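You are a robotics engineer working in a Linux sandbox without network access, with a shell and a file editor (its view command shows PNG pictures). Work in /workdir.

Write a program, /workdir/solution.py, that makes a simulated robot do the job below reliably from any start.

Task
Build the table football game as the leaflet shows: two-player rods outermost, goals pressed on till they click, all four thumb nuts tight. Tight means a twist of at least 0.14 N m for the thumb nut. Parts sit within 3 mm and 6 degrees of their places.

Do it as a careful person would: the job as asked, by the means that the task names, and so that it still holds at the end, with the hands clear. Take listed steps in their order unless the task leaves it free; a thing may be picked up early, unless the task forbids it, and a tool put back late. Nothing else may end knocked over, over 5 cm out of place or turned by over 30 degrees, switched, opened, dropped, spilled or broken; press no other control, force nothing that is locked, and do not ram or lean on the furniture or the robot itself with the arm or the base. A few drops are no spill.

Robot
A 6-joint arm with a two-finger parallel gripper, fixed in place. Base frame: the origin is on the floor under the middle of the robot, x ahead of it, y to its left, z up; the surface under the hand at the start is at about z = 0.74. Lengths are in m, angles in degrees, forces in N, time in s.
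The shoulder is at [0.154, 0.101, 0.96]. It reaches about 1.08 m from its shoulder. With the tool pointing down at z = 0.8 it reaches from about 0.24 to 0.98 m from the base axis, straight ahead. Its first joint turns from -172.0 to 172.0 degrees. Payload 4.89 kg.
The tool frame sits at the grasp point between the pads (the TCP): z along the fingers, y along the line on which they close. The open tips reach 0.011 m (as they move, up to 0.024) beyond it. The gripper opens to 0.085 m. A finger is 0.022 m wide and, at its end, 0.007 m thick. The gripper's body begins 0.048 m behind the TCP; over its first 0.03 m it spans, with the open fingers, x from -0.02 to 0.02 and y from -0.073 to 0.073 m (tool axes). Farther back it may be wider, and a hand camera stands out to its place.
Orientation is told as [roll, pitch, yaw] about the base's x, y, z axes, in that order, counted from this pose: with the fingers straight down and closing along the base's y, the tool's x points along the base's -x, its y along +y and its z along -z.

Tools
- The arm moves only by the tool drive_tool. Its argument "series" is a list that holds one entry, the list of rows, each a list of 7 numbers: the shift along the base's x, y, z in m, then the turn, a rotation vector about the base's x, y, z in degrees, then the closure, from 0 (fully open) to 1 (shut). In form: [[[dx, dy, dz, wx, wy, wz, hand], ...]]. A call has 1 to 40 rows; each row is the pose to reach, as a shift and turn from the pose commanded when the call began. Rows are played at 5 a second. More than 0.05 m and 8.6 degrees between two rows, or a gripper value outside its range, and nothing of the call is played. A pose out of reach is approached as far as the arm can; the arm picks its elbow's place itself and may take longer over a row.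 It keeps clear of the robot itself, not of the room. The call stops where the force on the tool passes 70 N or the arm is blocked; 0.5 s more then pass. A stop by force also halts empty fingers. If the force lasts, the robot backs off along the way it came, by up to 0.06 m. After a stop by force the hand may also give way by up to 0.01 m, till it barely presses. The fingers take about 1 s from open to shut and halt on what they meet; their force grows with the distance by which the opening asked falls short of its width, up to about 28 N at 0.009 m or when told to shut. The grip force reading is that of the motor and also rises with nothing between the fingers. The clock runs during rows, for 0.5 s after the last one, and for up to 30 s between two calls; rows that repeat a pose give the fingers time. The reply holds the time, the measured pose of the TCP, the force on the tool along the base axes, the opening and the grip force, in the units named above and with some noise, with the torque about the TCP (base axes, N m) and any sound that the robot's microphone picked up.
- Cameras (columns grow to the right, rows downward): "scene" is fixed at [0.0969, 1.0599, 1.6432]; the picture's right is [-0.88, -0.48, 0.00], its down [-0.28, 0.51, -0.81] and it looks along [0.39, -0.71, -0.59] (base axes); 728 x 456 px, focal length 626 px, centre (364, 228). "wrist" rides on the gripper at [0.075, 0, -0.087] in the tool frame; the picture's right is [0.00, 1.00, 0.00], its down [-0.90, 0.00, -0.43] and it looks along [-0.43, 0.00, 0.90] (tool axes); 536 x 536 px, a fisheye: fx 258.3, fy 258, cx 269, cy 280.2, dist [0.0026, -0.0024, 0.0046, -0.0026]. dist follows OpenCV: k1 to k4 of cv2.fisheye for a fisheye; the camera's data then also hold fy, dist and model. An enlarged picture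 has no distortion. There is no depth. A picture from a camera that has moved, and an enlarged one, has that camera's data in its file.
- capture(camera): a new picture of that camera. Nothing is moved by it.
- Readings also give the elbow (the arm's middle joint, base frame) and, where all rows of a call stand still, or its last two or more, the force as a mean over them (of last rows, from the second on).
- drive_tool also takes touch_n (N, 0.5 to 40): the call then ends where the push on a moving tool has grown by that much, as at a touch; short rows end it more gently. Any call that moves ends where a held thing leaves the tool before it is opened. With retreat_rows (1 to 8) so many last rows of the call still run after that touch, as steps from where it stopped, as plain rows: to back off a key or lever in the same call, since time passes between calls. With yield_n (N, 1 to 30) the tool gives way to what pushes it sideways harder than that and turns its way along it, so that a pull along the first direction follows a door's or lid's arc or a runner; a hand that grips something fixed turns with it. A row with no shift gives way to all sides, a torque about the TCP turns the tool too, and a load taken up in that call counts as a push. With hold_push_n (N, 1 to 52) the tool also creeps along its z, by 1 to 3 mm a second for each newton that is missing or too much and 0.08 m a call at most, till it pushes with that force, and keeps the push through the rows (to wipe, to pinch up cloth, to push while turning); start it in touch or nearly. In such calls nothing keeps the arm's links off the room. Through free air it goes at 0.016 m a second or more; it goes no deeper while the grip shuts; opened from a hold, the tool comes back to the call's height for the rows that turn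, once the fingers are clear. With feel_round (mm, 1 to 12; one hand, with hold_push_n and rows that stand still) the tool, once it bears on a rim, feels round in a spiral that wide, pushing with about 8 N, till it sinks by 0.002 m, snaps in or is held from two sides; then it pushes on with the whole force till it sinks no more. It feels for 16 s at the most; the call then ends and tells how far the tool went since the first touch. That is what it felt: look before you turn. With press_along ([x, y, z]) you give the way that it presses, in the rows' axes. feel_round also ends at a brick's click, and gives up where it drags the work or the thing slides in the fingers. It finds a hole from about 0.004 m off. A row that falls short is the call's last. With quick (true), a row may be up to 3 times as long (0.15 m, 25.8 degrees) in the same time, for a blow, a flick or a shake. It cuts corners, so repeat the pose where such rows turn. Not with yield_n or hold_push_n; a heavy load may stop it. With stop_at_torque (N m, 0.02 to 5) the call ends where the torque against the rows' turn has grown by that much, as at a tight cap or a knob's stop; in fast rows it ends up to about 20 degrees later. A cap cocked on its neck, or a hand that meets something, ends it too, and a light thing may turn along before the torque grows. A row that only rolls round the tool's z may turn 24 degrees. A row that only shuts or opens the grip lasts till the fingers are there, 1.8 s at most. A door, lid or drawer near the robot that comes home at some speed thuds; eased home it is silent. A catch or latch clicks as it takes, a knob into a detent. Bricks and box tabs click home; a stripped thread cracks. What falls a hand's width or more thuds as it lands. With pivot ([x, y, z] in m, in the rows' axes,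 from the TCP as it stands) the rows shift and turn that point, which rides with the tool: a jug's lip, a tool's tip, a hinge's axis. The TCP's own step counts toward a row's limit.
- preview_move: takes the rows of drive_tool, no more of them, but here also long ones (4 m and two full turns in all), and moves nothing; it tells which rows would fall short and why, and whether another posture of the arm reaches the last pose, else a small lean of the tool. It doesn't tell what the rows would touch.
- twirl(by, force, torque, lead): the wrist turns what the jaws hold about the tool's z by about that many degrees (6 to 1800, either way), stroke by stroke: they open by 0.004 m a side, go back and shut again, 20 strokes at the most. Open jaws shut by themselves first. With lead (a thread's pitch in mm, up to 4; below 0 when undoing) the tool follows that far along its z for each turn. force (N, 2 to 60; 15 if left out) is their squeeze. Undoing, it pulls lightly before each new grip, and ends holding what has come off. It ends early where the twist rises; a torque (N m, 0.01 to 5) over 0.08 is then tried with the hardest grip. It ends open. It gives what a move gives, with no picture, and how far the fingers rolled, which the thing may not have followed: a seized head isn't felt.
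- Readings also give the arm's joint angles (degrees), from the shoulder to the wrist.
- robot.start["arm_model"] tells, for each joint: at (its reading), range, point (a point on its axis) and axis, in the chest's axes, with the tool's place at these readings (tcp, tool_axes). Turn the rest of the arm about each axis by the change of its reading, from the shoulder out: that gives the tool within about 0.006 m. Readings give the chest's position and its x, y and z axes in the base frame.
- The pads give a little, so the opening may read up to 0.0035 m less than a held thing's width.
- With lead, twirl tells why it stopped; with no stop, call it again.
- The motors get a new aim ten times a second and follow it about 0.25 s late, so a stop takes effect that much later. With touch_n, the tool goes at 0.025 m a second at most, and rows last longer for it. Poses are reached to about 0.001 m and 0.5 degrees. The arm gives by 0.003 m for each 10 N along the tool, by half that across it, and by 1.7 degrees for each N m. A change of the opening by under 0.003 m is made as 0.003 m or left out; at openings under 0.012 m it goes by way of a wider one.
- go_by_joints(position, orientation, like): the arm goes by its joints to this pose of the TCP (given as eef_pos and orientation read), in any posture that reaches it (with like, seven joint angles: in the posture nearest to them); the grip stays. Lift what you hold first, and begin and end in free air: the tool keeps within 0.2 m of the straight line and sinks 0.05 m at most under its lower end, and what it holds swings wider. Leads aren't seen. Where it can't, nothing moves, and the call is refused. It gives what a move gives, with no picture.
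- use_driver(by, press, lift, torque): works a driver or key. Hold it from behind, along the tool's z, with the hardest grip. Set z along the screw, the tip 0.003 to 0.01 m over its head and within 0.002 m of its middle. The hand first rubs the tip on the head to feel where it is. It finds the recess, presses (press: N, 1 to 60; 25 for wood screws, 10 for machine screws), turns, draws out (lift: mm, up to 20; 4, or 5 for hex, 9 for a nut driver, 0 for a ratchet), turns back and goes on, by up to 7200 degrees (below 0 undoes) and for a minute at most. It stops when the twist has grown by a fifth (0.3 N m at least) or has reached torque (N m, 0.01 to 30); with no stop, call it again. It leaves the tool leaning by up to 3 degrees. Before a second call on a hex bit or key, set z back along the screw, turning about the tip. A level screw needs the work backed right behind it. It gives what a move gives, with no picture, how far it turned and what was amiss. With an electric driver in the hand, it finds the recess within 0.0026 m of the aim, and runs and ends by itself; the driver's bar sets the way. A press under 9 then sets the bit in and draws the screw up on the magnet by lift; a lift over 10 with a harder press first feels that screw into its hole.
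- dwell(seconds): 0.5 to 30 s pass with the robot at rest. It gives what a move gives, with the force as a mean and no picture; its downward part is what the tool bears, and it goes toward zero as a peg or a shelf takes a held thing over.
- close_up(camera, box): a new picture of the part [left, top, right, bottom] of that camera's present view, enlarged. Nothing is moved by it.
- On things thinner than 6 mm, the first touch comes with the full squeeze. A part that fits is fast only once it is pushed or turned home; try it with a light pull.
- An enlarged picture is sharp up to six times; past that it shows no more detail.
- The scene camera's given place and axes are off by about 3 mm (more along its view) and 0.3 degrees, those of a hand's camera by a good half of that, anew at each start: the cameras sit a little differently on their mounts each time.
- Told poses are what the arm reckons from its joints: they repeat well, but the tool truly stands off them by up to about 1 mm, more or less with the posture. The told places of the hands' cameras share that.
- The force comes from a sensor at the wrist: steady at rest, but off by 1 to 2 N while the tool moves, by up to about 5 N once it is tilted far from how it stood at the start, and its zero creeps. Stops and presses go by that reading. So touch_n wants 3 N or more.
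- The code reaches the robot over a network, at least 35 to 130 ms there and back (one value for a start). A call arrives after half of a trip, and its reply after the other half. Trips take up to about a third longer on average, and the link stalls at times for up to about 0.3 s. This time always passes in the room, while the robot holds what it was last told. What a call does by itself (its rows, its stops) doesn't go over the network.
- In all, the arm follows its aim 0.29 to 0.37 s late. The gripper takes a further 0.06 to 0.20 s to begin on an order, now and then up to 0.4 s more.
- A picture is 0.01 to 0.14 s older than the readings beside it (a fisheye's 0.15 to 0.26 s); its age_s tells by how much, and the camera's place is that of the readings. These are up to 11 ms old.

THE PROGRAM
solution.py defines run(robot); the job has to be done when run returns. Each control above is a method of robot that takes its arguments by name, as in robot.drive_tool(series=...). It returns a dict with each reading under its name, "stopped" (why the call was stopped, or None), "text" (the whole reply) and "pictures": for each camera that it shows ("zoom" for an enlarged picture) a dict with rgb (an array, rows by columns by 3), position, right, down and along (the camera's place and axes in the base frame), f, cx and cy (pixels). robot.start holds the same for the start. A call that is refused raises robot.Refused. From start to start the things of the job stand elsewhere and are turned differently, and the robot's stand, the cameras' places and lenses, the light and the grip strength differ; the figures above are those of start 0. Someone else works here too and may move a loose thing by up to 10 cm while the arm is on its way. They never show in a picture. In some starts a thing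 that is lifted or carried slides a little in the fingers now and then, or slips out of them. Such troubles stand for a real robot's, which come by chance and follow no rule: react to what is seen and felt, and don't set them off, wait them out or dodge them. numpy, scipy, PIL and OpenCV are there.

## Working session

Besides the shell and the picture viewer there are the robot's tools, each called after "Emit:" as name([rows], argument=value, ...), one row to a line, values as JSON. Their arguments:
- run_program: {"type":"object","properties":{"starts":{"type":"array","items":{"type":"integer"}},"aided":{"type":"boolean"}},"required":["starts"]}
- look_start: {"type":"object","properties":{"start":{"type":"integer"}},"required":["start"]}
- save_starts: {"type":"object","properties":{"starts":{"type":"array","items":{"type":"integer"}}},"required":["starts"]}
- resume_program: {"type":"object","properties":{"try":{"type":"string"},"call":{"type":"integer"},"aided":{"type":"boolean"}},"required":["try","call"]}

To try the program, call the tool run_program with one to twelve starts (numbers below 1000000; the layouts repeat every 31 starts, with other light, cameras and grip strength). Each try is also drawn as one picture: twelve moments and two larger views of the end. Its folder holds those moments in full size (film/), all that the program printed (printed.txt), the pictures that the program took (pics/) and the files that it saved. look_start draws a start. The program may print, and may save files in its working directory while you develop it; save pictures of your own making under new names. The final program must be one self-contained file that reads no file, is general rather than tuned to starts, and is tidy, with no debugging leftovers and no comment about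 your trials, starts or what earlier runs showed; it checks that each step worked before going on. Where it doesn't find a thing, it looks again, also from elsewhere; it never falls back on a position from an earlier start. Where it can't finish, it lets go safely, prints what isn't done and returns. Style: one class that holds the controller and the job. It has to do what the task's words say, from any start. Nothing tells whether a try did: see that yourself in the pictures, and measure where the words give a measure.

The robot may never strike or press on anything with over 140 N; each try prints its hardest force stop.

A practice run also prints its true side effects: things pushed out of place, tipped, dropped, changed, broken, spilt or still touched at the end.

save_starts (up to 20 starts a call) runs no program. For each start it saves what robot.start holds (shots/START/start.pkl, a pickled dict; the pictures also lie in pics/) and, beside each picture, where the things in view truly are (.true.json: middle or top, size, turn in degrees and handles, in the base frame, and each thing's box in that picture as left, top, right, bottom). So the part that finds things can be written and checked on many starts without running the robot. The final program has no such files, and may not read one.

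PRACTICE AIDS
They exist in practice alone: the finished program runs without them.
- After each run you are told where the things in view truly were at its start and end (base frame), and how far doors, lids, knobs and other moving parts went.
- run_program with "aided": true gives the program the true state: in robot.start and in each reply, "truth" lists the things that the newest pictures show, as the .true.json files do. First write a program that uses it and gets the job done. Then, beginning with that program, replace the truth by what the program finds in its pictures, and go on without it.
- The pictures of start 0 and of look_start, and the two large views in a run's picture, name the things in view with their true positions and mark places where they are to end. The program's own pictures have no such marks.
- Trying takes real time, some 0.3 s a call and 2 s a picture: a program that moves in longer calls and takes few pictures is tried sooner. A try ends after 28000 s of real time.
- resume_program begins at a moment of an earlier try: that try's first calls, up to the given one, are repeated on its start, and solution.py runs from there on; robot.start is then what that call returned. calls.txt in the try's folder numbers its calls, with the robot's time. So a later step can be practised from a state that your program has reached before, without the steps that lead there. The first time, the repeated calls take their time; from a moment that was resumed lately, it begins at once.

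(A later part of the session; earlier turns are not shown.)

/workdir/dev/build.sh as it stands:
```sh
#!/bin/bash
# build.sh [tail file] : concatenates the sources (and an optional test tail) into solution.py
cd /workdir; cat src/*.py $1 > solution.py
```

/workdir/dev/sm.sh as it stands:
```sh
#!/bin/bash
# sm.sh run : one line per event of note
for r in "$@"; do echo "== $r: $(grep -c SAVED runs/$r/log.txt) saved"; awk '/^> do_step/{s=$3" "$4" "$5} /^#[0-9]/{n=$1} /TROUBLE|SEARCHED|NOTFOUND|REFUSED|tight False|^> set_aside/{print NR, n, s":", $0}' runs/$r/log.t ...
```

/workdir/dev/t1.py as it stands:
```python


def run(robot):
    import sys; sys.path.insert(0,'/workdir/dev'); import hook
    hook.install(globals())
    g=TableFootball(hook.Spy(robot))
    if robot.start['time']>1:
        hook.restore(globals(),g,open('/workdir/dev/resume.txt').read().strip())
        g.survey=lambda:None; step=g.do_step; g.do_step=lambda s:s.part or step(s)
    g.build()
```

```bash
cd /workdir && cat src/c_vision.py src/d_search.py
```

```text
# --------------------------------------------------------------- pictures

def view_of(picture, correction=np.eye(4)):
    """A picture with its camera's pose; the correction acts in the camera's own frame."""
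    left, _, right = np.linalg.svd(np.array([picture[k] for k in ('right', 'down', 'along')]).T)
    told = shift(*picture['position'])
    told[:3, :3] = left @ right
    return Record(rgb=np.asarray(picture['rgb'], np.float32), told=told, pose=told @ correction,
                  focal=np.array([picture['f'], picture.get('fy', picture['f'])]),
                  centre=np.array([picture['cx'], picture['cy']]) - 0.5,
                  fisheye=picture.get('dist'), hiders=[], maps={})


def project(view, points):
    local = (points - view.pose[:3, 3]) @ view.pose[:3, :3]
    if view.fisheye is None:
        return local[..., :2] / np.maximum(local[..., 2:], 1e-4) * view.focal + view.centre
    off_axis = np.maximum(np.linalg.norm(local[..., :2], axis=-1, keepdims=True), 1e-9)
    angle = np.arctan2(off_axis, local[..., 2:])
    angle = angle * np.polyval([*view.fisheye[::-1], 1], np.minimum(angle, 1.3) ** 2)
    return local[..., :2] / off_axis * angle * view.focal + view.centre


def in_picture(view, pixels, margin=0):
    size = np.array(view.rgb.shape[1::-1])
    inside = ((pixels >= margin) & (pixels <= size - 1 - margin)).all(-1)
    if view.fisheye is not None:
        inside &= np.linalg.norm(pixels - view.centre, axis=-1) < 1.08 * view.focal[0] - margin
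    return inside


def sample(image, pixels, border=0):
    pixels = pixels.astype(np.float32)
    return cv2.remap(image, pixels[..., 0], pixels[..., 1], cv2.INTER_LINEAR,
                     borderValue=(border,) * 4)


def hidden(points, eye, shape, pose, grow=-0.15 * MM):
    """Which points the model hides from the eye."""
    back = inverse(pose)
    points, eye = carry(back, points), carry(back, eye)
    rays = eye - points
    nearest = np.clip(((shape.middle - points) * rays).sum(1) / (rays * rays).sum(1), 0, 1)
    near = np.linalg.norm(points + nearest[:, None] * rays - shape.middle, axis=1) < shape.radius + MM
    normals = shape.planes[..., :3].reshape(-1, 3).T
    size = (near.sum(), *shape.planes.shape[:2])
    height = (points[near] @ normals).reshape(size) + shape.planes[..., 3] - grow
    rate = (rays[near] @ normals).reshape(size)
    rate[rate == 0] = 1e-12
    crossing = -height / rate
    enter = np.where(rate < 0, crossing, 0).max(2)
    leave = np.where(rate > 0, crossing, 1).min(2)
    near[near] = (np.maximum(enter, 0) < np.minimum(leave, 1)).any(1)
    return near


def visible_edges(view, shape, pose, hiders=(), most=700):
    """Points on the edges that the view shows: place, direction, and whether it is a white line."""
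    eye = carry(inverse(pose), view.pose[:3, 3])
    edges = [shape.edges]
    middle, axis, radius, slope = np.split(shape.rounds, [3, 6, 7], axis=1)
    to_eye = eye - middle
    height = (to_eye * axis).sum(1, keepdims=True)
    across = to_eye - height * axis
    cosine = (radius + slope * height) / np.maximum(np.linalg.norm(across, axis=1, keepdims=True), 1e-9)
    for side in (-1, 1):
        outward = (cosine * unit(across)
                   + side * np.sqrt(np.maximum(1 - cosine ** 2, 0)) * np.cross(axis, unit(across)))
        outline = np.hstack([middle + radius * outward, unit(axis + slope * outward), 0 * radius])
        edges.append(outline[np.abs(cosine[:, 0]) < 0.98])
    edges = np.vstack(edges)
    edges = edges[in_picture(view, project(view, carry(pose, edges[:, :3])), 6)]
    edges = edges[::len(edges) // (3 * most) + 1]
    edges = edges[~hidden(carry(pose, edges[:, :3]), view.pose[:3, 3], shape, pose)]
    edges = edges[::len(edges) // most + 1]
    for other, where in [*view.hiders, *hiders]:
        edges = edges[~hidden(carry(pose, edges[:, :3]), view.pose[:3, 3], other, where, 0.7 * MM)]
    return edges


def match_edges(view, pose, edges, reach):
    """Looks across each edge, up to the reach, for the step in the picture that belongs to it."""
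    points = carry(pose, edges[:, :3])
    pixels = project(view, points)
    along = unit(project(view, points + 0.1 * MM * edges[:, 3:6] @ pose[:3, :3].T) - pixels)
    normal = along[:, ::-1] * [1, -1]
    gradient = np.stack([((project(view, points + 0.1 * MM * axis) - pixels) * normal).sum(1)
                         for axis in np.eye(3)], 1) / (0.1 * MM)
    scale = np.linalg.norm(gradient, axis=1)
    spread = np.maximum(reach * scale, 1.5)[:, None]
    is_line = edges[:, 6:] > 0
    stride = np.maximum(np.maximum(spread / 18, 0.5), is_line * 0.3 * MM * scale[:, None])
    steps = np.arange(-26, 27) * stride
    across = pixels[:, None] + normal[:, None] * steps[..., None]
    profile = sum(sample(view.rgb, across + k * along[:, None]) for k in (-2, -1, 0, 1, 2)) / 5
    taps = np.arange(-7, 8)
    step_kernel = taps * np.exp(-taps ** 2 / 6)
    line_kernel = (1 - taps ** 2 / 7) * np.exp(-taps ** 2 / 14)
    light = (profile + 10) ** 2.2
    gain = 8 / 2.2 / light[:, 18:35].mean(1, keepdims=True) ** (1.7 / 2.2)
    step = cv2.filter2D(light * gain, -1, step_kernel[None] / step_kernel[8:].sum())
    line = cv2.filter2D(profile.min(2), -1, (line_kernel - line_kernel.mean())[None] / 4)
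    strength = np.where(is_line, line - 8, np.sqrt((step ** 2).mean(2))).clip(0)
    strength *= in_picture(view, across, 4)
    peaks = (strength >= np.roll(strength, 1, 1)) & (strength > np.roll(strength, -1, 1))
    merit = peaks * (np.abs(steps) <= spread) * strength / (strength + 25) * np.exp(-(steps / spread) ** 2)
    best, rows = np.clip(merit.argmax(1), 1, 51), np.arange(len(edges))
    before, peak, after = (strength[rows, best + k] for k in (-1, 0, 1))
    offset = steps[rows, best] + stride[:, 0] * (after - before) / np.maximum(4 * peak - 2 * (before + after), 1e-6)
    weight = np.clip((peak - 3) / 12, 0, 1) * (merit.max(1) > 0)
    return Record(points=points, pixels=pixels, normal=normal, gradient=gradient, scale=scale,
                  offset=np.where(weight > 0, offset, 0), weight=weight)


def fit(views, shape, pose, freedom, reach=3 * MM, hiders=(), axes=None):
    """Fits the model's edges to the views.

    The freedom tells how far the pose is expected to be off: mm along and degrees
    about the given axes (the model's own by default). Returns the pose, the share
    of the visible edges that were met, and how many there were.
    """
    anchor = shift(*carry(pose, shape.middle))
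    anchor[:3, :3] = (pose if axes is None else axes)[:3, :3]
    prior = np.diag(1 / np.r_[np.array(freedom[:3]) * MM, np.radians(freedom[3:])] ** 2)
    start, step, share, count = inverse(anchor) @ pose, np.zeros(6), 0.0, 0
    for stage in (1, 0.7, 0.5, 0.3, 0.2, 0.12, 0.08):
        frame = anchor @ small_motion(step)
        matches = []
        for view in views:
            edges = visible_edges(view, shape, frame @ start, hiders)
            if len(edges):
                matches.append(match_edges(view, frame @ start, edges, max(reach * stage, 0.5 * MM)))
        count = sum(len(match.points) for match in matches)
        if count < 12:
            return pose, 0.0, count
        points, gradient, scale, offset, weight = (
            np.concatenate([getattr(match, key) for match in matches])
            for key in ('points', 'gradient', 'scale', 'offset', 'weight'))
        gradient = gradient @ anchor[:3, :3]
        lever = (points - frame[:3, 3]) @ anchor[:3, :3]
        jacobian = np.hstack([gradient, np.cross(lever, gradient)])
        noise = np.hypot(0.5, 0.1 * MM * scale)
        change = np.zeros(6)
        for _ in range(6):
            miss = offset - jacobian @ change
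            tolerance = np.maximum(0.4 * reach * stage * scale, 1.5 * noise)
            trust = weight / (1 + (miss / tolerance) ** 2) ** 2 / noise ** 2 * min(1, 60 / count)
            change = np.linalg.solve(jacobian.T * trust @ jacobian + prior,
                                     jacobian.T @ (trust * offset) - prior @ step)
        moved = small_motion(np.r_[np.zeros(3), change[3:]]) @ small_motion(np.r_[np.zeros(3), step[3:]])
        step = np.r_[step[:3] + change[:3], motion_of(moved)[3:]]
        share = np.mean((weight > 0.15) & (np.abs(miss) < np.maximum(1.0, 0.35 * MM * scale)))
    return small_motion(motion_of(anchor @ small_motion(step) @ start)), share, count


def edge_support(view, shape, pose, hiders=()):
    """The model's edge points that the view bears out, less those that it does not."""
    edges = visible_edges(view, shape, pose, hiders, most=5000)
    if not len(edges):
        return 0.0
    match = match_edges(view, pose, edges, 0.8 * MM)
    near = np.abs(match.offset) < np.maximum(1.0, 0.5 * MM * match.scale)
    return (2 * match.weight * near - 1).sum()


def slid_to_match(view, shape, pose, direction, span, hiders=()):
    """Slides the model along the direction to where the view bears out most of its edges."""
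    poses = [shift(*direction * offset) @ pose for offset in np.arange(-span, span, 1.5 * MM)]
    return max([pose, *poses], key=lambda one: edge_support(view, shape, one, hiders))


# ---------------------------------------------------------- finding things

TABLE = 0.74
CELL, PLAN_CORNER, PLAN_SIZE = 2.5 * MM, np.array([0.0, -1.1]), (520, 880)
PLAN_LEVEL = TABLE + 0.02


def colours_of(view):
    """The picture's colour classes, judged against the colour of the table."""
    logs = np.log(cv2.GaussianBlur(view.rgb, (0, 0), 0.7) + 4)
    red, blue, light = logs[..., 0] - logs[..., 1], logs[..., 2] - logs[..., 1], logs[..., 1]
    table = (red < -0.02) & (red > -0.35) & (blue > -0.03) & (blue < 0.22) & (light > 4.0)
    table[int(0.63 * len(table)):] = False
    usual = [np.median(c[table]) if table.sum() > 2000 else fallback
             for c, fallback in ((red, -0.12), (blue, 0.08), (light, 4.8))]
    red, blue, light = red - usual[0], blue - usual[1], light - usual[2]
    warm = red - blue
    white = (warm > 0.17) & (warm < 0.52) & (red > 0.05) & (blue < -0.04) & (light > -0.25)
    paper = cv2.morphologyEx(np.uint8(white), cv2.MORPH_OPEN, np.ones((4, 4)))
    return {'red': (red > 0.35) & (blue > -0.4 * red) & (blue < 0.2),
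            'blue': (blue > 0.2) & (red < 0.12),
            'green': (red < -0.15) & (blue < -0.25),
            'white': white,
            'paper': cv2.morphologyEx(paper, cv2.MORPH_CLOSE, np.ones((37, 37))),
            'black': ((np.hypot(red - 0.12, blue + 0.05) < 0.22) & (light < -0.12)
                      & ((warm > 0.14) | (light < -0.95))),
            'brown': (red > 0.28) & (blue < -0.4 * red) & (blue > -1.02 * red),
            'wood': (blue < -0.95 * red) & (blue > -2 * red) & (warm > 0.5),
            'brass': (red > 0.03) & (blue < -1.8 * red) & (warm > 0.55),
            'table': (np.hypot(red, blue) < 0.1) & (light > -0.9)}


def paint(view, shape, pose, *colours):
    """The outlines of the model's solids, as the view shows them on the plan (in 1/16 cells)."""
    eye, outlines = view.pose[:3, 3], []
    for solid in shape.solids:
        if not colours or solid.colour in colours:
            rays = carry(pose, solid.corners) - eye
            places = eye[:2] + rays[:, :2] * (PLAN_LEVEL - eye[2]) / np.minimum(rays[:, 2:], -5 * MM)
            outlines.append(cv2.convexHull(((places - PLAN_CORNER) / CELL * 16).round().astype(np.int32)))
    return outlines


def fill(outlines, size=PLAN_SIZE, corner=(0, 0)):
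    mask = np.zeros(size[::-1], np.uint8)
    for outline in outlines:
        cv2.fillConvexPoly(mask, outline - 16 * np.int32(corner), 255, cv2.LINE_AA, 4)
    return (mask > 200).astype(np.uint8)


def evidence(view, colour, known):
    """A plan of the table: 1 where the colour is, -1 where it is not, 0 where hidden or explained."""
    if not view.maps:
        cells = np.stack(np.meshgrid(*map(np.arange, PLAN_SIZE)), -1) * CELL + PLAN_CORNER
        pixels = project(view, np.dstack([cells, np.full(cells.shape[:2], PLAN_LEVEL)]))
        covered = fill([outline for hider in view.hiders for outline in paint(view, *hider)])
        seen = in_picture(view, pixels, 3) & (cv2.dilate(covered, np.ones((7, 7))) == 0)
        view.maps = {name: ((sample(np.float32(mask), pixels) > 0.5) * 2 - 1).astype(np.int8) * seen
                     for name, mask in colours_of(view).items()}
    explained = fill([outline for other in known for outline in paint(view, *other, colour, 'other')])
    plan = view.maps[colour].astype(np.float32)
    plan[(cv2.dilate(explained, np.ones((5, 5))) > 0) & (plan > 0)] = 0
    return plan


def stencil(view, shape, pose, colour):
    """Weights for the model's outline and the margin round it, and their corner on the plan."""
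    outlines = paint(view, shape, pose, colour)
    spots = np.vstack(outlines).reshape(-1, 2) // 16
    corner = spots.min(0) - 4
    size = np.minimum(spots.max(0) + 6 - corner, 400)
    inside, whole = fill(outlines, size, corner), fill(paint(view, shape, pose), size, corner)
    margin = cv2.dilate(inside, np.ones((7, 7))) > cv2.dilate(whole, np.ones((3, 3)))
    return np.float32(inside / max(inside.sum(), 1) - margin / max(margin.sum(), 1)) / 2, corner


def slide(view, plan, shape, pose, colour, box=None, reach=0):
    """Shifts the model to where it matches the plan best, with its thickest place within the box.

    Returns the match, 1 at best, and the pose.
    """
    weights, corner = stencil(view, shape, pose, colour)
    low, size = corner - reach, np.array([2 * reach + 1] * 2)
    if box is not None:
        low, size = box[:2] - cv2.minMaxLoc(cv2.GaussianBlur(weights, (0, 0), 2.5))[3], box[2:4]
    window = cv2.warpAffine(plan, np.float32([[1, 0, -low[0]], [0, 1, -low[1]]]),
                            size + weights.shape[::-1] - 1, flags=cv2.INTER_NEAREST)
    _, match, _, place = cv2.minMaxLoc(cv2.matchTemplate(window, weights, cv2.TM_CCORR))
    eye = view.pose[2, 3]
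    scale = (eye - carry(pose, shape.heart)[2]) / (eye - PLAN_LEVEL)
    return match, shift(*(low + place - corner) * CELL * scale) @ pose


def likeness(view, shape, pose, known):
    """How well the model's colours match the view."""
    colours = {solid.colour for solid in shape.solids} - {'other'}
    return np.mean([slide(view, evidence(view, colour, known), shape, pose, colour, reach=1)[0]
                    for colour in colours])


def spun(shape, pose, degrees):
    return about(carry(pose, shape.heart), degrees) @ pose


def search(view, shape, rests, known, near=None):
    """The places in the view that look like the model: (match, pose), the best first."""
    plan = evidence(view, shape.colour, known)
    blobs = cv2.morphologyEx(np.uint8(plan > 0), cv2.MORPH_OPEN, np.ones((2, 2)))
    blobs = cv2.morphologyEx(blobs, cv2.MORPH_CLOSE, np.ones((3, 3)))
    _, _, boxes, middles = cv2.connectedComponentsWithStats(blobs)
    found = []
    for box, middle in zip(boxes[1:], middles[1:] * CELL + PLAN_CORNER):
        if box[4] < 15 or near is not None and np.linalg.norm(middle - near[:2]) > 0.16 + shape.radius:
            continue
        for rest in rests:
            start = shift(*middle - carry(rest, shape.heart)[:2], TABLE) @ rest
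            if not 0.12 < box[4] / max((stencil(view, shape, start, shape.colour)[0] > 0).sum(), 1) < 20:
                continue
            yaws = shape.yaws if rest[2, 2] > 0.9 else range(0, 360, 10)
            tries = [slide(view, plan, shape, spun(shape, start, yaw), shape.colour, box) for yaw in yaws]
            match, pose = max(tries, key=lambda one: one[0])
            for step in (0, 5, 2.5, 1.2) if match > 0.15 else ():
                match, pose = max((slide(view, plan, shape, spun(shape, pose, by), shape.colour, reach=5)
                                   for by in {-step, 0, step}), key=lambda one: one[0])
            found.append((match, pose))
    return sorted(found, key=lambda one: -one[0])


def raised_clear(view, shape, pose, known):
    """Slides a model that would lie within other things up its line of sight, till it rests on them."""
    ray = view.pose[:3, 3] - carry(pose, shape.middle)
    for rise in np.arange(0, 0.033, 0.002):
        if all(gap(shape, shift(*ray * rise / ray[2]) @ pose, *other, 0) > -2.5 * MM for other in known):
            return shift(*ray * (rise and rise + 2 * MM) / ray[2]) @ pose
    return pose


def fit_resting(view, shape, pose, known, reach=5 * MM):
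    if shape.slack:
        return fit([view], shape, pose, shape.slack, reach, known)
    return fit([view], shape, pose, (5, 5, 1.5 if shape.period else 0.4, 0.3, 0.3, 3), reach, known, axes=np.eye(4))


def right_way_round(views, shape, pose, known, doubt=0.0):
    """Tells a model's pose from its twin, which has to match better by the doubt."""
    def merit(pose):
        return sum(edge_support(view, shape, fit_resting(view, shape, pose, known, 3 * MM)[0], known)
                   / (len(shape.edges) + len(shape.rounds)) + likeness(view, shape, pose, known) for view in views)

    if not shape.twin:
        return pose
    middle = shift(*shape.middle)
    twin = pose @ middle @ turn('z', 180) @ inverse(middle)
    views = [view for view in views if likeness(view, shape, pose, known) > 0.1]
    return twin if merit(twin) > merit(pose) + doubt else pose


def find(views, shape, rests, known, allowed, guess=None):
    """The pose of the model that the views bear out best, or None. With a guess, it looks near that."""
    near = None if guess is None else carry(guess, shape.middle)
    tries = [(match, pose, view) for view in views for match, pose in search(view, shape, rests, known, near)
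             if match > 0.25 and allowed(carry(pose, shape.middle))]
    tries = sorted(tries, key=lambda one: -one[0])[:5]
    tries = [(raised_clear(view, shape, pose, known) if shape.radius < 0.06 else pose, view)
             for match, pose, view in tries if match > tries[0][0] - 0.3]
    best, found = 0.85, None
    for pose, view in tries + [(guess, view) for view in views if guess is not None]:
        pose, share, _ = fit_resting(view, shape, pose, known)
        twins = [spun(shape, pose, by) for by in ((0, 180) if shape.twin else (0,))]
        match = max(likeness(view, shape, twin, known) for twin in twins)
        echo = max([likeness(other, shape, pose, known) for other in views if other is not view], default=0)
        clash = min([gap(shape, pose, *other, 0) for other in known], default=0) < -4.5 * MM
        merit = match + share + 0.4 * echo - 0.3 * clash
        if match > 0.25 and merit > best and (guess is None or share > 0.55):
            best, found, witness = merit, pose, view
    if found is not None and shape.repeats:
        found = slid_to_match(witness, shape, found, found[:3, 0], 0.08, known)
        found = fit_resting(witness, shape, found, known, 3 * MM)[0]
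    return None if found is None else right_way_round(views, shape, found, known)


def table_outline(views):
    """The near part of the table top, as a convex outline on the plan."""
    cells = []
    for view in views:
        top = cv2.erode(np.uint8(evidence(view, 'table', []) > 0), np.ones((3, 3)))
        top[:, int((0.92 - PLAN_CORNER[0]) / CELL):] = 0
        _, labels, boxes, _ = cv2.connectedComponentsWithStats(top)
        cells.append(np.argwhere(labels == 1 + boxes[1:, 4].argmax())[:, ::-1])
    return cv2.convexHull(np.float32(np.vstack(cells) * CELL + PLAN_CORNER))
```

```bash
cd /workdir && dev/build.sh dev/t1.py && python -c "import ast;ast.parse(open('solution.py').read())"
```

```text
(no output)
```

Emit:
run_program(starts=[5,6,7,9,11,10,12,13])

```text
start 5: the program ran to its end; ended at 1480 s after 475 calls; force stops 0; side effects: none; picture: runs/018_start5/film.png
truly, at the start (base frame, m): end wall middle [0.885, -0.356, 0.768], turned -20.0 degrees; side wall middle [0.588, -0.465, 0.773], turned -4.0 degrees; top rail middle [0.581, -0.575, 0.769], turned -4.0 degrees; red score bar middle [0.715, 0.437, 0.753], turned -9.0 degrees; small white ball middle [0.704, 0.554, 0.75], turned 92.0 degrees; end wall middle [0.427, -0.234, 0.768], turned -168.0 degrees; side wall middle [0.584, -0.521, 0.773], turned -4.0 degrees; top rail middle [0.577, -0.629, 0.769], turned -4.0 degrees; blue score bar middle [0.391, 0.299, 0.753], turned -4.0 degrees; small white ball middle [0.771, 0.541, 0.75], turned 120.0 degrees; red two-player rod middle [0.656, 0.244, 0.78], turned -93.0 degrees; blue three-player rod middle [0.662, 0.344, 0.78], turned -93.0 degrees; red three-player rod middle [0.461, 0.028, 0.768], turned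 -16.0 degrees; blue two-player rod middle [0.659, 0.294, 0.78], turned -93.0 degrees; red goal middle [0.586, 0.414, 0.757], turned -88.0 degrees; blue goal middle [0.435, 0.451, 0.757], turned -145.0 degrees
truly, at the end (base frame, m): end wall middle [0.663, 0.085, 0.788], turned -90.0 degrees; side wall middle [0.751, -0.06, 0.785], turned -90.0 degrees; top rail middle [0.751, -0.06, 0.815], turned 90.0 degrees; red score bar middle [0.663, 0.085, 0.823], turned -90.0 degrees; small white ball middle [0.751, -0.06, 0.828], turned 2.0 degrees; end wall middle [0.663, -0.205, 0.788], turned 90.0 degrees; side wall middle [0.575, -0.06, 0.785], turned 90.0 degrees; top rail middle [0.575, -0.06, 0.815], turned 90.0 degrees; blue score bar middle [0.663, -0.205, 0.823], turned -90.0 degrees; small white ball middle [0.575, -0.06, 0.828], turned 28.0 degrees; red two-player rod middle [0.638, 0.036, 0.793], turned -90.0 degrees; blue three-player rod middle [0.688, -0.028, 0.793], turned 90.0 degrees; red three-player rod middle [0.638, -0.092, 0.793], turned -90.0 degrees; blue two-player rod middle [0.689, -0.157, 0.793], turned 90.0 degrees; red goal middle [0.663, 0.113, 0.777], turned -90.0 degrees; blue goal middle [0.663, -0.234, 0.777], turned -90.0 degrees
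Not done: []

start 6: the program ran to its end; ended at 1579 s after 528 calls; force stops 0; side effects: none; picture: runs/018_start6/film.png
truly, at the start (base frame, m): end wall middle [0.555, -0.294, 0.768], turned 89.0 degrees; side wall middle [0.595, -0.428, 0.773], turned 0.0 degrees; top rail middle [0.595, -0.538, 0.769], turned 0.0 degrees; red score bar middle [0.678, 0.522, 0.753], turned 176.0 degrees; small white ball middle [0.799, 0.435, 0.762], turned 17.0 degrees; end wall middle [0.733, -0.338, 0.768], turned -88.0 degrees; side wall middle [0.595, -0.484, 0.773], turned 0.0 degrees; top rail middle [0.595, -0.592, 0.769], turned 0.0 degrees; blue score bar middle [0.459, 0.517, 0.753], turned -86.0 degrees; small white ball middle [0.802, 0.124, 0.75], turned -126.0 degrees; red two-player rod middle [0.601, 0.446, 0.771], turned 93.0 degrees; blue three-player rod middle [0.669, 0.364, 0.78], turned -91.0 degrees; red three-player rod middle [0.489, 0.025, 0.768], turned 8.0 degrees; blue two-player rod middle [0.668, 0.314, 0.78], turned -91.0 degrees; red goal middle [0.473, 0.582, 0.757], turned -111.0 degrees; blue goal middle [0.831, 0.616, 0.757], turned 122.0 degrees
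truly, at the end (base frame, m): end wall middle [0.664, -0.205, 0.788], turned 90.0 degrees; side wall middle [0.751, -0.06, 0.785], turned -90.0 degrees; top rail middle [0.752, -0.06, 0.815], turned 90.0 degrees; red score bar middle [0.678, 0.522, 0.753], turned 176.0 degrees; small white ball middle [0.799, 0.435, 0.762], turned 17.0 degrees; end wall middle [0.663, 0.085, 0.788], turned -90.0 degrees; side wall middle [0.576, -0.06, 0.785], turned 90.0 degrees; top rail middle [0.575, -0.06, 0.815], turned 90.0 degrees; blue score bar middle [0.459, 0.517, 0.753], turned -86.0 degrees; small white ball middle [0.802, 0.124, 0.75], turned -126.0 degrees; red two-player rod middle [0.638, 0.036, 0.793], turned -90.0 degrees; blue three-player rod middle [0.689, -0.028, 0.793], turned 90.0 degrees; red three-player rod middle [0.638, -0.092, 0.793], turned -90.0 degrees; blue two-player rod middle [0.689, -0.156, 0.793], turned 90.0 degrees; red goal middle [0.663, 0.114, 0.777], turned -90.0 degrees; blue goal middle [0.663, -0.233, 0.777], turned -90.0 degrees
blue goal: it does not click
blue goal: it has slid in the fingers
thumb nut: the fingers did not get it
a thumb nut does not get tight
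Not done: ['thumb nut', 'red score bar', 'blue score bar', 'ball', 'ball']

start 7: the program ran to its end; ended at 1385 s after 461 calls; force stops 14, the hardest at 107 N; side effects: tf rail1 is still touched; tf nut2 is still touched; picture: runs/018_start7/film.png
truly, at the start (base frame, m): end wall middle [0.96, -0.263, 0.768], turned 173.0 degrees; side wall middle [0.671, -0.609, 0.773], turned -10.0 degrees; top rail middle [0.651, -0.717, 0.769], turned -10.0 degrees; red score bar middle [0.558, 0.311, 0.753], turned 12.0 degrees; small white ball middle [0.719, 0.375, 0.75], turned -145.0 degrees; end wall middle [0.724, -0.523, 0.768], turned -81.0 degrees; side wall middle [0.661, -0.664, 0.773], turned -10.0 degrees; top rail middle [0.642, -0.77, 0.769], turned -10.0 degrees; blue score bar middle [0.417, 0.19, 0.753], turned -173.0 degrees; small white ball middle [0.762, 0.316, 0.762], turned 38.0 degrees; red two-player rod middle [0.656, 0.089, 0.78], turned -84.0 degrees; blue three-player rod middle [0.646, 0.189, 0.78], turned -84.0 degrees; red three-player rod middle [0.662, 0.039, 0.78], turned -84.0 degrees; blue two-player rod middle [0.651, 0.139, 0.78], turned -84.0 degrees; red goal middle [0.453, 0.378, 0.757], turned 165.0 degrees; blue goal middle [0.674, 0.275, 0.757], turned -104.0 degrees
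truly, at the end (base frame, m): end wall middle [0.667, -0.482, 0.788], turned 104.0 degrees; side wall middle [0.719, -0.321, 0.785], turned -76.0 degrees; top rail middle [0.719, -0.321, 0.815], turned 104.0 degrees; red score bar middle [0.558, 0.311, 0.753], turned 12.0 degrees; small white ball middle [0.719, 0.375, 0.75], turned -145.0 degrees; end wall middle [0.599, -0.201, 0.788], turned -76.0 degrees; side wall middle [0.548, -0.363, 0.785], turned 104.0 degrees; top rail middle [0.548, -0.364, 0.815], turned 104.0 degrees; blue score bar middle [0.417, 0.19, 0.753], turned -173.0 degrees; small white ball middle [0.762, 0.316, 0.762], turned 38.0 degrees; red two-player rod middle [0.597, -0.249, 0.793], turned -76.0 degrees; blue three-player rod middle [0.655, -0.301, 0.793], turned 104.0 degrees; red three-player rod middle [0.624, -0.374, 0.793], turned -76.0 degrees; blue two-player rod middle [0.676, -0.427, 0.793], turned 104.0 degrees; red goal middle [0.592, -0.174, 0.777], turned -76.0 degrees; blue goal middle [0.675, -0.511, 0.777], turned -76.0 degrees
 the stop); the commanded pose is now the measured one
thumb nut: the way was cut short: stopped in row 8: the force on the tool passed its limit at 80 N (the readings are from after the stop); the commanded pose is now the measured one
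thumb nut: the way was cut short: stopped in row 11: the force on the tool passed its limit at 107 N (the readings are from after the stop); the commanded pose is now the measured one
thumb nut: the way was cut short: stopped in row 13: the force on the tool passed its limit at 81 N (the readings are from after the stop); the commanded pose is now the measured one
thumb nut: the way was cut short: stopped in row 11: the force on the tool passed its limit at 81 N (the readings are from after the stop); the commanded pose is now the measured one
thumb nut: the way was cut short: stopped in row 13: the force on the tool passed its limit at 81 N (the readings are from after the stop); the commanded pose is now the measured one
thumb nut: the way was cut short: stopped in row 13: the force on the tool passed its limit at 80 N (the readings are from after the stop); the commanded pose is now the measured one
thumb nut: the way was cut short: stopped in row 13: the force on the tool passed its limit at 79 N (the readings are from after the stop); the commanded pose is now the measured one
thumb nut: the way was cut short: stopped in row 13: the force on the tool passed its limit at 79 N (the readings are from after the stop); the commanded pose is now the measured one
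thumb nut: the way was cut short: stopped in row 13: the force on the tool passed its limit at 102 N (the readings are from after the stop); the commanded pose is now the measured one
thumb nut: the way was cut short: stopped in row 13: the force on the tool passed its limit at 100 N (the readings are from after the stop); the commanded pose is now the measured one
thumb nut: giving up
the way was cut short: stopped in row 13: the force on the tool passed its limit at 88 N (the readings are from after the stop); the commanded pose is now the measured one
the way was cut short: stopped in row 13: the force on the tool passed its limit at 104 N (the readings are from after the stop); the commanded pose is now the measured one
the way was cut short: stopped in row 13: the force on the tool passed its limit at 88 N (the readings are from after the stop); the commanded pose is now the measured one
Not done: ['thumb nut', 'red score bar', 'blue score bar', 'ball', 'ball']

start 9: the program ran to its end; ended at 1193 s after 480 calls; force stops 0; side effects: none; picture: runs/018_start9/film.png
truly, at the start (base frame, m): end wall middle [0.516, -0.104, 0.768], turned 28.0 degrees; side wall middle [0.606, -0.43, 0.773], turned -3.0 degrees; top rail middle [0.599, -0.54, 0.769], turned -3.0 degrees; red score bar middle [0.475, 0.15, 0.753], turned -140.0 degrees; small white ball middle [0.756, 0.386, 0.75], turned 105.0 degrees; end wall middle [0.979, -0.426, 0.768], turned -67.0 degrees; side wall middle [0.602, -0.486, 0.773], turned -3.0 degrees; top rail middle [0.596, -0.594, 0.769], turned -3.0 degrees; blue score bar middle [0.592, 0.45, 0.753], turned 174.0 degrees; small white ball middle [0.771, 0.346, 0.75], turned 158.0 degrees; red two-player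 rod middle [0.697, 0.15, 0.78], turned -90.0 degrees; blue three-player rod middle [0.697, 0.25, 0.78], turned -90.0 degrees; red three-player rod middle [0.697, 0.1, 0.78], turned -90.0 degrees; blue two-player rod middle [0.697, 0.2, 0.78], turned -90.0 degrees; red goal middle [0.67, 0.332, 0.757], turned -106.0 degrees; blue goal middle [0.744, 0.5, 0.757], turned 131.0 degrees
truly, at the end (base frame, m): end wall middle [0.713, -0.015, 0.788], turned -90.0 degrees; side wall middle [0.802, -0.16, 0.785], turned 90.0 degrees; top rail middle [0.802, -0.16, 0.815], turned 90.0 degrees; red score bar middle [0.475, 0.15, 0.753], turned -140.0 degrees; small white ball middle [0.756, 0.386, 0.75], turned 105.0 degrees; end wall middle [0.714, -0.306, 0.788], turned 90.0 degrees; side wall middle [0.625, -0.161, 0.785], turned 90.0 degrees; top rail middle [0.626, -0.161, 0.815], turned 90.0 degrees; blue score bar middle [0.592, 0.45, 0.753], turned 174.0 degrees; small white ball middle [0.771, 0.346, 0.75], turned 158.0 degrees; red two-player rod middle [0.688, -0.065, 0.793], turned -90.0 degrees; blue three-player rod middle [0.739, -0.128, 0.793], turned 90.0 degrees; red three-player rod middle [0.689, -0.192, 0.793], turned -90.0 degrees; blue two-player rod middle [0.739, -0.256, 0.793], turned 90.0 degrees; red goal middle [0.713, 0.013, 0.777], turned -90.0 degrees; blue goal middle [0.713, -0.334, 0.777], turned -90.0 degrees
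side wall: it has slid in the fingers
a thumb nut does not get tight
Not done: ['thumb nut', 'thumb nut', 'red score bar', 'blue score bar', 'ball', 'ball']

start 11: the program ran to its end; ended at 2434 s after 986 calls; force stops 0; side effects: none; picture: runs/018_start11/film.png
truly, at the start (base frame, m): end wall middle [0.637, -0.488, 0.768], turned 91.0 degrees; side wall middle [0.639, -0.576, 0.773], turned -11.0 degrees; top rail middle [0.617, -0.684, 0.769], turned -11.0 degrees; red score bar middle [0.649, 0.445, 0.753], turned 93.0 degrees; small white ball middle [0.917, 0.461, 0.75], turned -20.0 degrees; end wall middle [0.937, -0.514, 0.768], turned 110.0 degrees; side wall middle [0.628, -0.631, 0.773], turned -11.0 degrees; top rail middle [0.607, -0.737, 0.769], turned -11.0 degrees; blue score bar middle [0.554, 0.368, 0.753], turned -68.0 degrees; small white ball middle [0.769, 0.408, 0.75], turned -156.0 degrees; red two-player rod middle [0.716, 0.094, 0.78], turned -80.0 degrees; blue three-player rod middle [0.7, 0.193, 0.78], turned -80.0 degrees; red three-player rod middle [0.519, 0.138, 0.768], turned -3.0 degrees; blue two-player rod middle [0.708, 0.144, 0.78], turned -80.0 degrees; red goal middle [0.608, 0.307, 0.757], turned -88.0 degrees; blue goal middle [0.726, 0.306, 0.757], turned -24.0 degrees
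truly, at the end (base frame, m): end wall middle [0.712, -0.065, 0.788], turned -90.0 degrees; side wall middle [0.801, -0.21, 0.785], turned -90.0 degrees; top rail middle [0.801, -0.21, 0.815], turned 90.0 degrees; red score bar middle [0.712, -0.065, 0.823], turned -90.0 degrees; small white ball middle [0.917, 0.461, 0.75], turned -20.0 degrees; side wall middle [0.624, -0.21, 0.785], turned 90.0 degrees; top rail middle [0.625, -0.21, 0.815], turned 90.0 degrees; small white ball middle [0.801, -0.21, 0.828], turned 113.0 degrees; red two-player rod middle [0.688, -0.113, 0.793], turned -90.0 degrees; blue three-player rod middle [0.738, -0.178, 0.793], turned 90.0 degrees; red three-player rod middle [0.687, -0.242, 0.793], turned -90.0 degrees; blue two-player rod middle [0.738, -0.306, 0.793], turned 90.0 degrees; red goal middle [0.713, -0.036, 0.777], turned -90.0 degrees; thumb nut middle [0.625, -0.065, 0.826], turned 151.0 degrees; thumb nut middle [0.801, -0.065, 0.826], turned 25.0 degrees; leaflet middle [0.994, 0.097, 0.873], turned -89.0 degrees
red three-player rod: it is no longer between the fingers
thumb nut: it has slid in the fingers
ball: the ball is not to be seen
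ball: the ball is not to be seen
ball: the ball is not to be seen
ball: the ball is not to be seen
ball: the ball is not to be seen
ball: the ball is not to be seen
ball: the ball is not to be seen
ball: the ball is not to be seen
ball: the ball is not to be seen
ball: the ball is not to be seen
ball: the ball is not to be seen
ball: the ball is not to be seen
ball: giving up
Not done: ['ball']

start 10: the program ran to its end; ended at 462 s after 239 calls; force stops 0; side effects: none; picture: runs/018_start10/film.png
truly, at the start (base frame, m): end wall middle [0.566, -0.19, 0.768], turned 5.0 degrees; side wall middle [0.724, -0.449, 0.773], turned -18.0 degrees; top rail middle [0.69, -0.553, 0.769], turned -18.0 degrees; red score bar middle [0.708, 0.527, 0.753], turned -53.0 degrees; small white ball middle [0.633, 0.602, 0.75], turned -61.0 degrees; end wall middle [0.767, -0.332, 0.768], turned -88.0 degrees; side wall middle [0.706, -0.502, 0.773], turned -18.0 degrees; top rail middle [0.673, -0.605, 0.769], turned -18.0 degrees; blue score bar middle [0.551, 0.103, 0.753], turned -145.0 degrees; small white ball middle [0.774, 0.594, 0.75], turned -125.0 degrees; red two-player rod middle [0.708, 0.259, 0.78], turned -87.0 degrees; blue three-player rod middle [0.702, 0.359, 0.78], turned -87.0 degrees; red three-player rod middle [0.726, 0.196, 0.778], turned -97.0 degrees; blue two-player rod middle [0.705, 0.309, 0.78], turned -87.0 degrees; red goal middle [0.491, 0.349, 0.757], turned -87.0 degrees; blue goal middle [0.888, 0.583, 0.757], turned 135.0 degrees
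truly, at the end (base frame, m): end wall middle [0.713, 0.085, 0.788], turned -90.0 degrees; side wall middle [0.625, -0.06, 0.785], turned 90.0 degrees; top rail middle [0.689, -0.553, 0.769], turned -18.0 degrees; red score bar middle [0.708, 0.527, 0.753], turned -53.0 degrees; small white ball middle [0.633, 0.602, 0.75], turned -61.0 degrees; end wall middle [0.714, -0.205, 0.788], turned 90.0 degrees; side wall middle [0.801, -0.061, 0.785], turned 90.0 degrees; top rail middle [0.673, -0.605, 0.769], turned -18.0 degrees; blue score bar middle [0.551, 0.103, 0.753], turned -145.0 degrees; small white ball middle [0.774, 0.594, 0.75], turned -125.0 degrees; red two-player rod middle [0.708, 0.259, 0.78], turned -87.0 degrees; blue three-player rod middle [0.702, 0.359, 0.78], turned -87.0 degrees; red three-player rod middle [0.726, 0.196, 0.778], turned -97.0 degrees; blue two-player rod middle [0.705, 0.309, 0.78], turned -87.0 degrees; red goal middle [0.5, 0.35, 0.757], turned -87.0 degrees; blue goal middle [0.888, 0.583, 0.757], turned 135.0 degrees
red goal: the fingers did not get it
red goal: the fingers did not get it
red goal: the fingers did not get it
red goal: the fingers did not get it
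red goal: the fingers did not get it
red goal: the fingers did not get it
red goal: the fingers did not get it
red goal: the fingers did not get it
red goal: the fingers did not get it
red goal: the fingers did not get it
red goal: the fingers did not get it
red goal: the fingers did not get it
red goal: giving up
Not done: ['red goal', 'blue goal', 'red three-player rod', 'red two-player rod', 'blue three-player rod', 'blue two-player rod', 'top rail', 'top rail', 'thumb nut', 'thumb nut', 'thumb nut', 'thumb nut', 'red score bar', 'blue score bar', 'ball', 'ball']

start 12: the program ran to its end; ended at 1565 s after 508 calls; force stops 0; side effects: none; picture: runs/018_start12/film.png
truly, at the start (base frame, m): end wall middle [0.653, -0.309, 0.768], turned 91.0 degrees; side wall middle [0.576, -0.432, 0.773], turned 10.0 degrees; top rail middle [0.596, -0.54, 0.769], turned 10.0 degrees; red score bar middle [0.518, 0.577, 0.753], turned 6.0 degrees; small white ball middle [0.507, 0.448, 0.75], turned 84.0 degrees; end wall middle [0.568, -0.349, 0.768], turned -90.0 degrees; side wall middle [0.586, -0.487, 0.773], turned 10.0 degrees; top rail middle [0.605, -0.593, 0.769], turned 10.0 degrees; blue score bar middle [0.412, 0.49, 0.753], turned -87.0 degrees; small white ball middle [0.537, 0.389, 0.75], turned -139.0 degrees; red two-player rod middle [0.647, 0.25, 0.78], turned -90.0 degrees; blue three-player rod middle [0.647, 0.35, 0.78], turned -90.0 degrees; red three-player rod middle [0.647, 0.2, 0.78], turned -90.0 degrees; blue two-player rod middle [0.647, 0.3, 0.78], turned -90.0 degrees; red goal middle [0.412, 0.381, 0.757], turned 168.0 degrees; blue goal middle [0.743, 0.604, 0.757], turned 107.0 degrees
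truly, at the end (base frame, m): end wall middle [0.663, -0.201, 0.788], turned 90.0 degrees; side wall middle [0.751, -0.056, 0.785], turned -90.0 degrees; top rail middle [0.751, -0.057, 0.815], turned 90.0 degrees; red score bar middle [0.663, 0.088, 0.823], turned -90.0 degrees; small white ball middle [0.751, -0.057, 0.828], turned -7.0 degrees; end wall middle [0.663, 0.088, 0.788], turned -90.0 degrees; side wall middle [0.575, -0.057, 0.785], turned 90.0 degrees; top rail middle [0.575, -0.057, 0.815], turned 90.0 degrees; blue score bar middle [0.663, -0.202, 0.823], turned -90.0 degrees; small white ball middle [0.575, -0.057, 0.828], turned 175.0 degrees; red two-player rod middle [0.638, 0.039, 0.793], turned -90.0 degrees; blue three-player rod middle [0.689, -0.025, 0.793], turned 90.0 degrees; red three-player rod middle [0.638, -0.089, 0.793], turned -90.0 degrees; blue two-player rod middle [0.689, -0.153, 0.793], turned 90.0 degrees; red goal middle [0.662, 0.116, 0.777], turned -90.0 degrees; blue goal middle [0.663, -0.231, 0.777], turned -90.0 degrees
blue goal: it does not click
blue goal: it has slid in the fingers
blue goal: it does not click
Not done: []

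start 13: the program ran to its end; ended at 1548 s after 500 calls; force stops 0; side effects: none; picture: runs/018_start13/film.png
truly, at the start (base frame, m): end wall middle [0.649, -0.304, 0.768], turned 88.0 degrees; side wall middle [0.605, -0.455, 0.773], turned -13.0 degrees; top rail middle [0.581, -0.562, 0.769], turned -13.0 degrees; red score bar middle [0.784, 0.622, 0.753], turned -76.0 degrees; small white ball middle [0.668, 0.566, 0.75], turned 121.0 degrees; end wall middle [0.651, -0.362, 0.768], turned -91.0 degrees; side wall middle [0.593, -0.509, 0.773], turned -13.0 degrees; top rail middle [0.57, -0.615, 0.769], turned -13.0 degrees; blue score bar middle [0.803, 0.547, 0.753], turned 80.0 degrees; small white ball middle [0.605, 0.57, 0.75], turned -143.0 degrees; red two-player rod middle [0.606, 0.229, 0.78], turned -89.0 degrees; blue three-player rod middle [0.605, 0.329, 0.78], turned -89.0 degrees; red three-player rod middle [0.607, 0.179, 0.78], turned -89.0 degrees; blue two-player rod middle [0.605, 0.279, 0.78], turned -89.0 degrees; red goal middle [0.445, 0.43, 0.757], turned -82.0 degrees; blue goal middle [0.601, 0.479, 0.757], turned -96.0 degrees
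truly, at the end (base frame, m): end wall middle [0.664, -0.205, 0.788], turned 90.0 degrees; side wall middle [0.751, -0.06, 0.785], turned -90.0 degrees; top rail middle [0.751, -0.06, 0.815], turned 90.0 degrees; red score bar middle [0.662, 0.084, 0.823], turned -90.0 degrees; small white ball middle [0.751, -0.06, 0.828], turned -150.0 degrees; end wall middle [0.663, 0.085, 0.788], turned -90.0 degrees; side wall middle [0.575, -0.06, 0.785], turned 90.0 degrees; top rail middle [0.575, -0.061, 0.815], turned 90.0 degrees; blue score bar middle [0.663, -0.205, 0.823], turned -90.0 degrees; small white ball middle [0.575, -0.061, 0.828], turned 172.0 degrees; red two-player rod middle [0.638, 0.035, 0.793], turned -90.0 degrees; blue three-player rod middle [0.689, -0.028, 0.793], turned 90.0 degrees; red three-player rod middle [0.638, -0.093, 0.793], turned -90.0 degrees; blue two-player rod middle [0.689, -0.156, 0.793], turned 90.0 degrees; red goal middle [0.663, 0.113, 0.777], turned -90.0 degrees; blue goal middle [0.663, -0.234, 0.777], turned -90.0 degrees
Not done: []
```

```bash
cd /workdir && cp solution.py dev/sol_018.py && dev/sm.sh 018_start{6,7,9,10,11,12} | cut -c1-170 | awk 'NR<90'
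```

```text
== 018_start6: 16 saved
312 #162 blue goal : > set_aside
350 #182 blue goal : TROUBLE it does not click
358 #185 blue goal : TROUBLE it has slid in the fingers
363 #186 blue goal : > set_aside
806 #420 thumb nut : TROUBLE the fingers did not get it
866 #460 thumb nut : tight False
882 #474 thumb nut : tight False
897 #487 thumb nut : tight False
913 #501 thumb nut : tight False
928 #514 thumb nut : tight False
943 #527 thumb nut : tight False
== 018_start7: 16 saved
184 #91 side wall : TROUBLE it has left the fingers
199 #98 side wall : SEARCHED (692.8 -526.2 738.7 | 1.40 -0.02 150.60) share 0.89 n 384
714 #357 thumb nut : TROUBLE it has not caught its thread
843 #436 thumb nut : TROUBLE it has not caught its thread
847 #437 thumb nut : > set_aside
849 #438 thumb nut : TROUBLE the way was cut short: stopped in row 19: the force on the tool passed its limit at 70 N (the readings are from after the
853 #439 thumb nut : > set_aside
855 #440 thumb nut : TROUBLE the way was cut short: stopped in row 8: the force on the tool passed its limit at 80 N (the readings are from after the 
859 #441 thumb nut : > set_aside
861 #442 thumb nut : TROUBLE the way was cut short: stopped in row 11: the force on the tool passed its limit at 107 N (the readings are from after th
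865 #443 thumb nut : > set_aside
867 #444 thumb nut : TROUBLE the way was cut short: stopped in row 13: the force on the tool passed its limit at 81 N (the readings are from after the
871 #445 thumb nut : > set_aside
873 #446 thumb nut : TROUBLE the way was cut short: stopped in row 11: the force on the tool passed its limit at 81 N (the readings are from after the
877 #447 thumb nut : > set_aside
879 #448 thumb nut : TROUBLE the way was cut short: stopped in row 13: the force on the tool passed its limit at 81 N (the readings are from after the
883 #449 thumb nut : > set_aside
885 #450 thumb nut : TROUBLE the way was cut short: stopped in row 13: the force on the tool passed its limit at 80 N (the readings are from after the
889 #451 thumb nut : > set_aside
891 #452 thumb nut : TROUBLE the way was cut short: stopped in row 13: the force on the tool passed its limit at 79 N (the readings are from after the
895 #453 thumb nut : > set_aside
897 #454 thumb nut : TROUBLE the way was cut short: stopped in row 13: the force on the tool passed its limit at 79 N (the readings are from after the
901 #455 thumb nut : > set_aside
903 #456 thumb nut : TROUBLE the way was cut short: stopped in row 13: the force on the tool passed its limit at 102 N (the readings are from after th
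907 #457 thumb nut : > set_aside
909 #458 thumb nut : TROUBLE the way was cut short: stopped in row 13: the force on the tool passed its limit at 100 N (the readings are from after th
910 #458 thumb nut : > set_aside
912 #459 thumb nut : TROUBLE the way was cut short: stopped in row 13: the force on the tool passed its limit at 88 N (the readings are from after the
913 #459 thumb nut : > set_aside
915 #460 thumb nut : TROUBLE the way was cut short: stopped in row 13: the force on the tool passed its limit at 104 N (the readings are from after th
916 #460 thumb nut : > set_aside
918 #461 thumb nut : TROUBLE the way was cut short: stopped in row 13: the force on the tool passed its limit at 88 N (the readings are from after the
== 018_start9: 15 saved
234 #121 side wall : TROUBLE it has slid in the fingers
734 #385 thumb nut : tight False
749 #398 thumb nut : tight False
765 #412 thumb nut : tight False
780 #425 thumb nut : tight False
796 #439 thumb nut : tight False
811 #452 thumb nut : tight False
827 #466 thumb nut : tight False
842 #479 thumb nut : tight False
== 018_start10: 5 saved
283 #149 red goal : TROUBLE the fingers did not get it
300 #157 red goal : TROUBLE the fingers did not get it
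317 #165 red goal : TROUBLE the fingers did not get it
334 #173 red goal : TROUBLE the fingers did not get it
351 #181 red goal : TROUBLE the fingers did not get it
368 #189 red goal : TROUBLE the fingers did not get it
385 #197 red goal : TROUBLE the fingers did not get it
402 #205 red goal : TROUBLE the fingers did not get it
419 #213 red goal : TROUBLE the fingers did not get it
436 #221 red goal : TROUBLE the fingers did not get it
453 #229 red goal : TROUBLE the fingers did not get it
470 #237 red goal : TROUBLE the fingers did not get it
== 018_start11: 20 saved
178 #89 end wall : > set_aside
361 #186 red three-player rod: TROUBLE it is no longer between the fingers
713 #364 thumb nut : > set_aside
785 #405 thumb nut : > set_aside
808 #417 thumb nut : TROUBLE it has slid in the fingers
991 #501 ball : NOTFOUND (1065.7 301.1 740.1 | 0.00 0.00 2.50) share 0.00 n 0
1000 #505 ball : NOTFOUND (916.7 458.3 740.1 | 0.00 0.00 2.50) share 0.58 n 36
1025 #521 ball : NOTFOUND (960.0 -109.4 740.1 | -0.00 -0.00 -5.00) share 0.68 n 28
1048 #535 ball : NOTFOUND (1055.8 300.2 740.1 | 0.00 -0.00 3.70) share 0.64 n 28
1049 #535 ball : TROUBLE the ball is not to be seen
1061 #540 ball : NOTFOUND (916.1 458.7 740.0 | 0.00 0.00 7.50) share 0.56 n 36
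1075 #548 ball : NOTFOUND (960.2 -108.4 740.1 | -0.00 -0.00 -5.00) share 0.54 n 28
1098 #562 ball : NOTFOUND (1055.6 300.1 740.1 | 0.00 -0.00 -5.00) share 0.61 n 28
1103 #564 ball : NOTFOUND (949.4 298.0 740.0 | -0.00 -0.00 -5.00) share 0.50 n 28
1104 #564 ball : TROUBLE the ball is not to be seen
1116 #569 ball : NOTFOUND (918.9 457.9 740.0 | -0.00 0.00 -0.00) share 0.44 n 36
1124 #573 ball : NOTFOUND (848.0 534.4 740.1 | -0.00 -0.00 -5.00) share 0.52 n 27
1135 #579 ball : NOTFOUND (971.1 -106.8 740.1 | 0.00 -0.00 5.00) share 0.59 n 32
1140 #581 ball : NOTFOUND (940.2 -114.8 740.1 | -0.00 -0.00 5.00) share 0.53 n 32
1157 #591 ball : NOTFOUND (680.3 193.1 750.0 | -0.00 -0.00 -0.00) share 0.58 n 24
```

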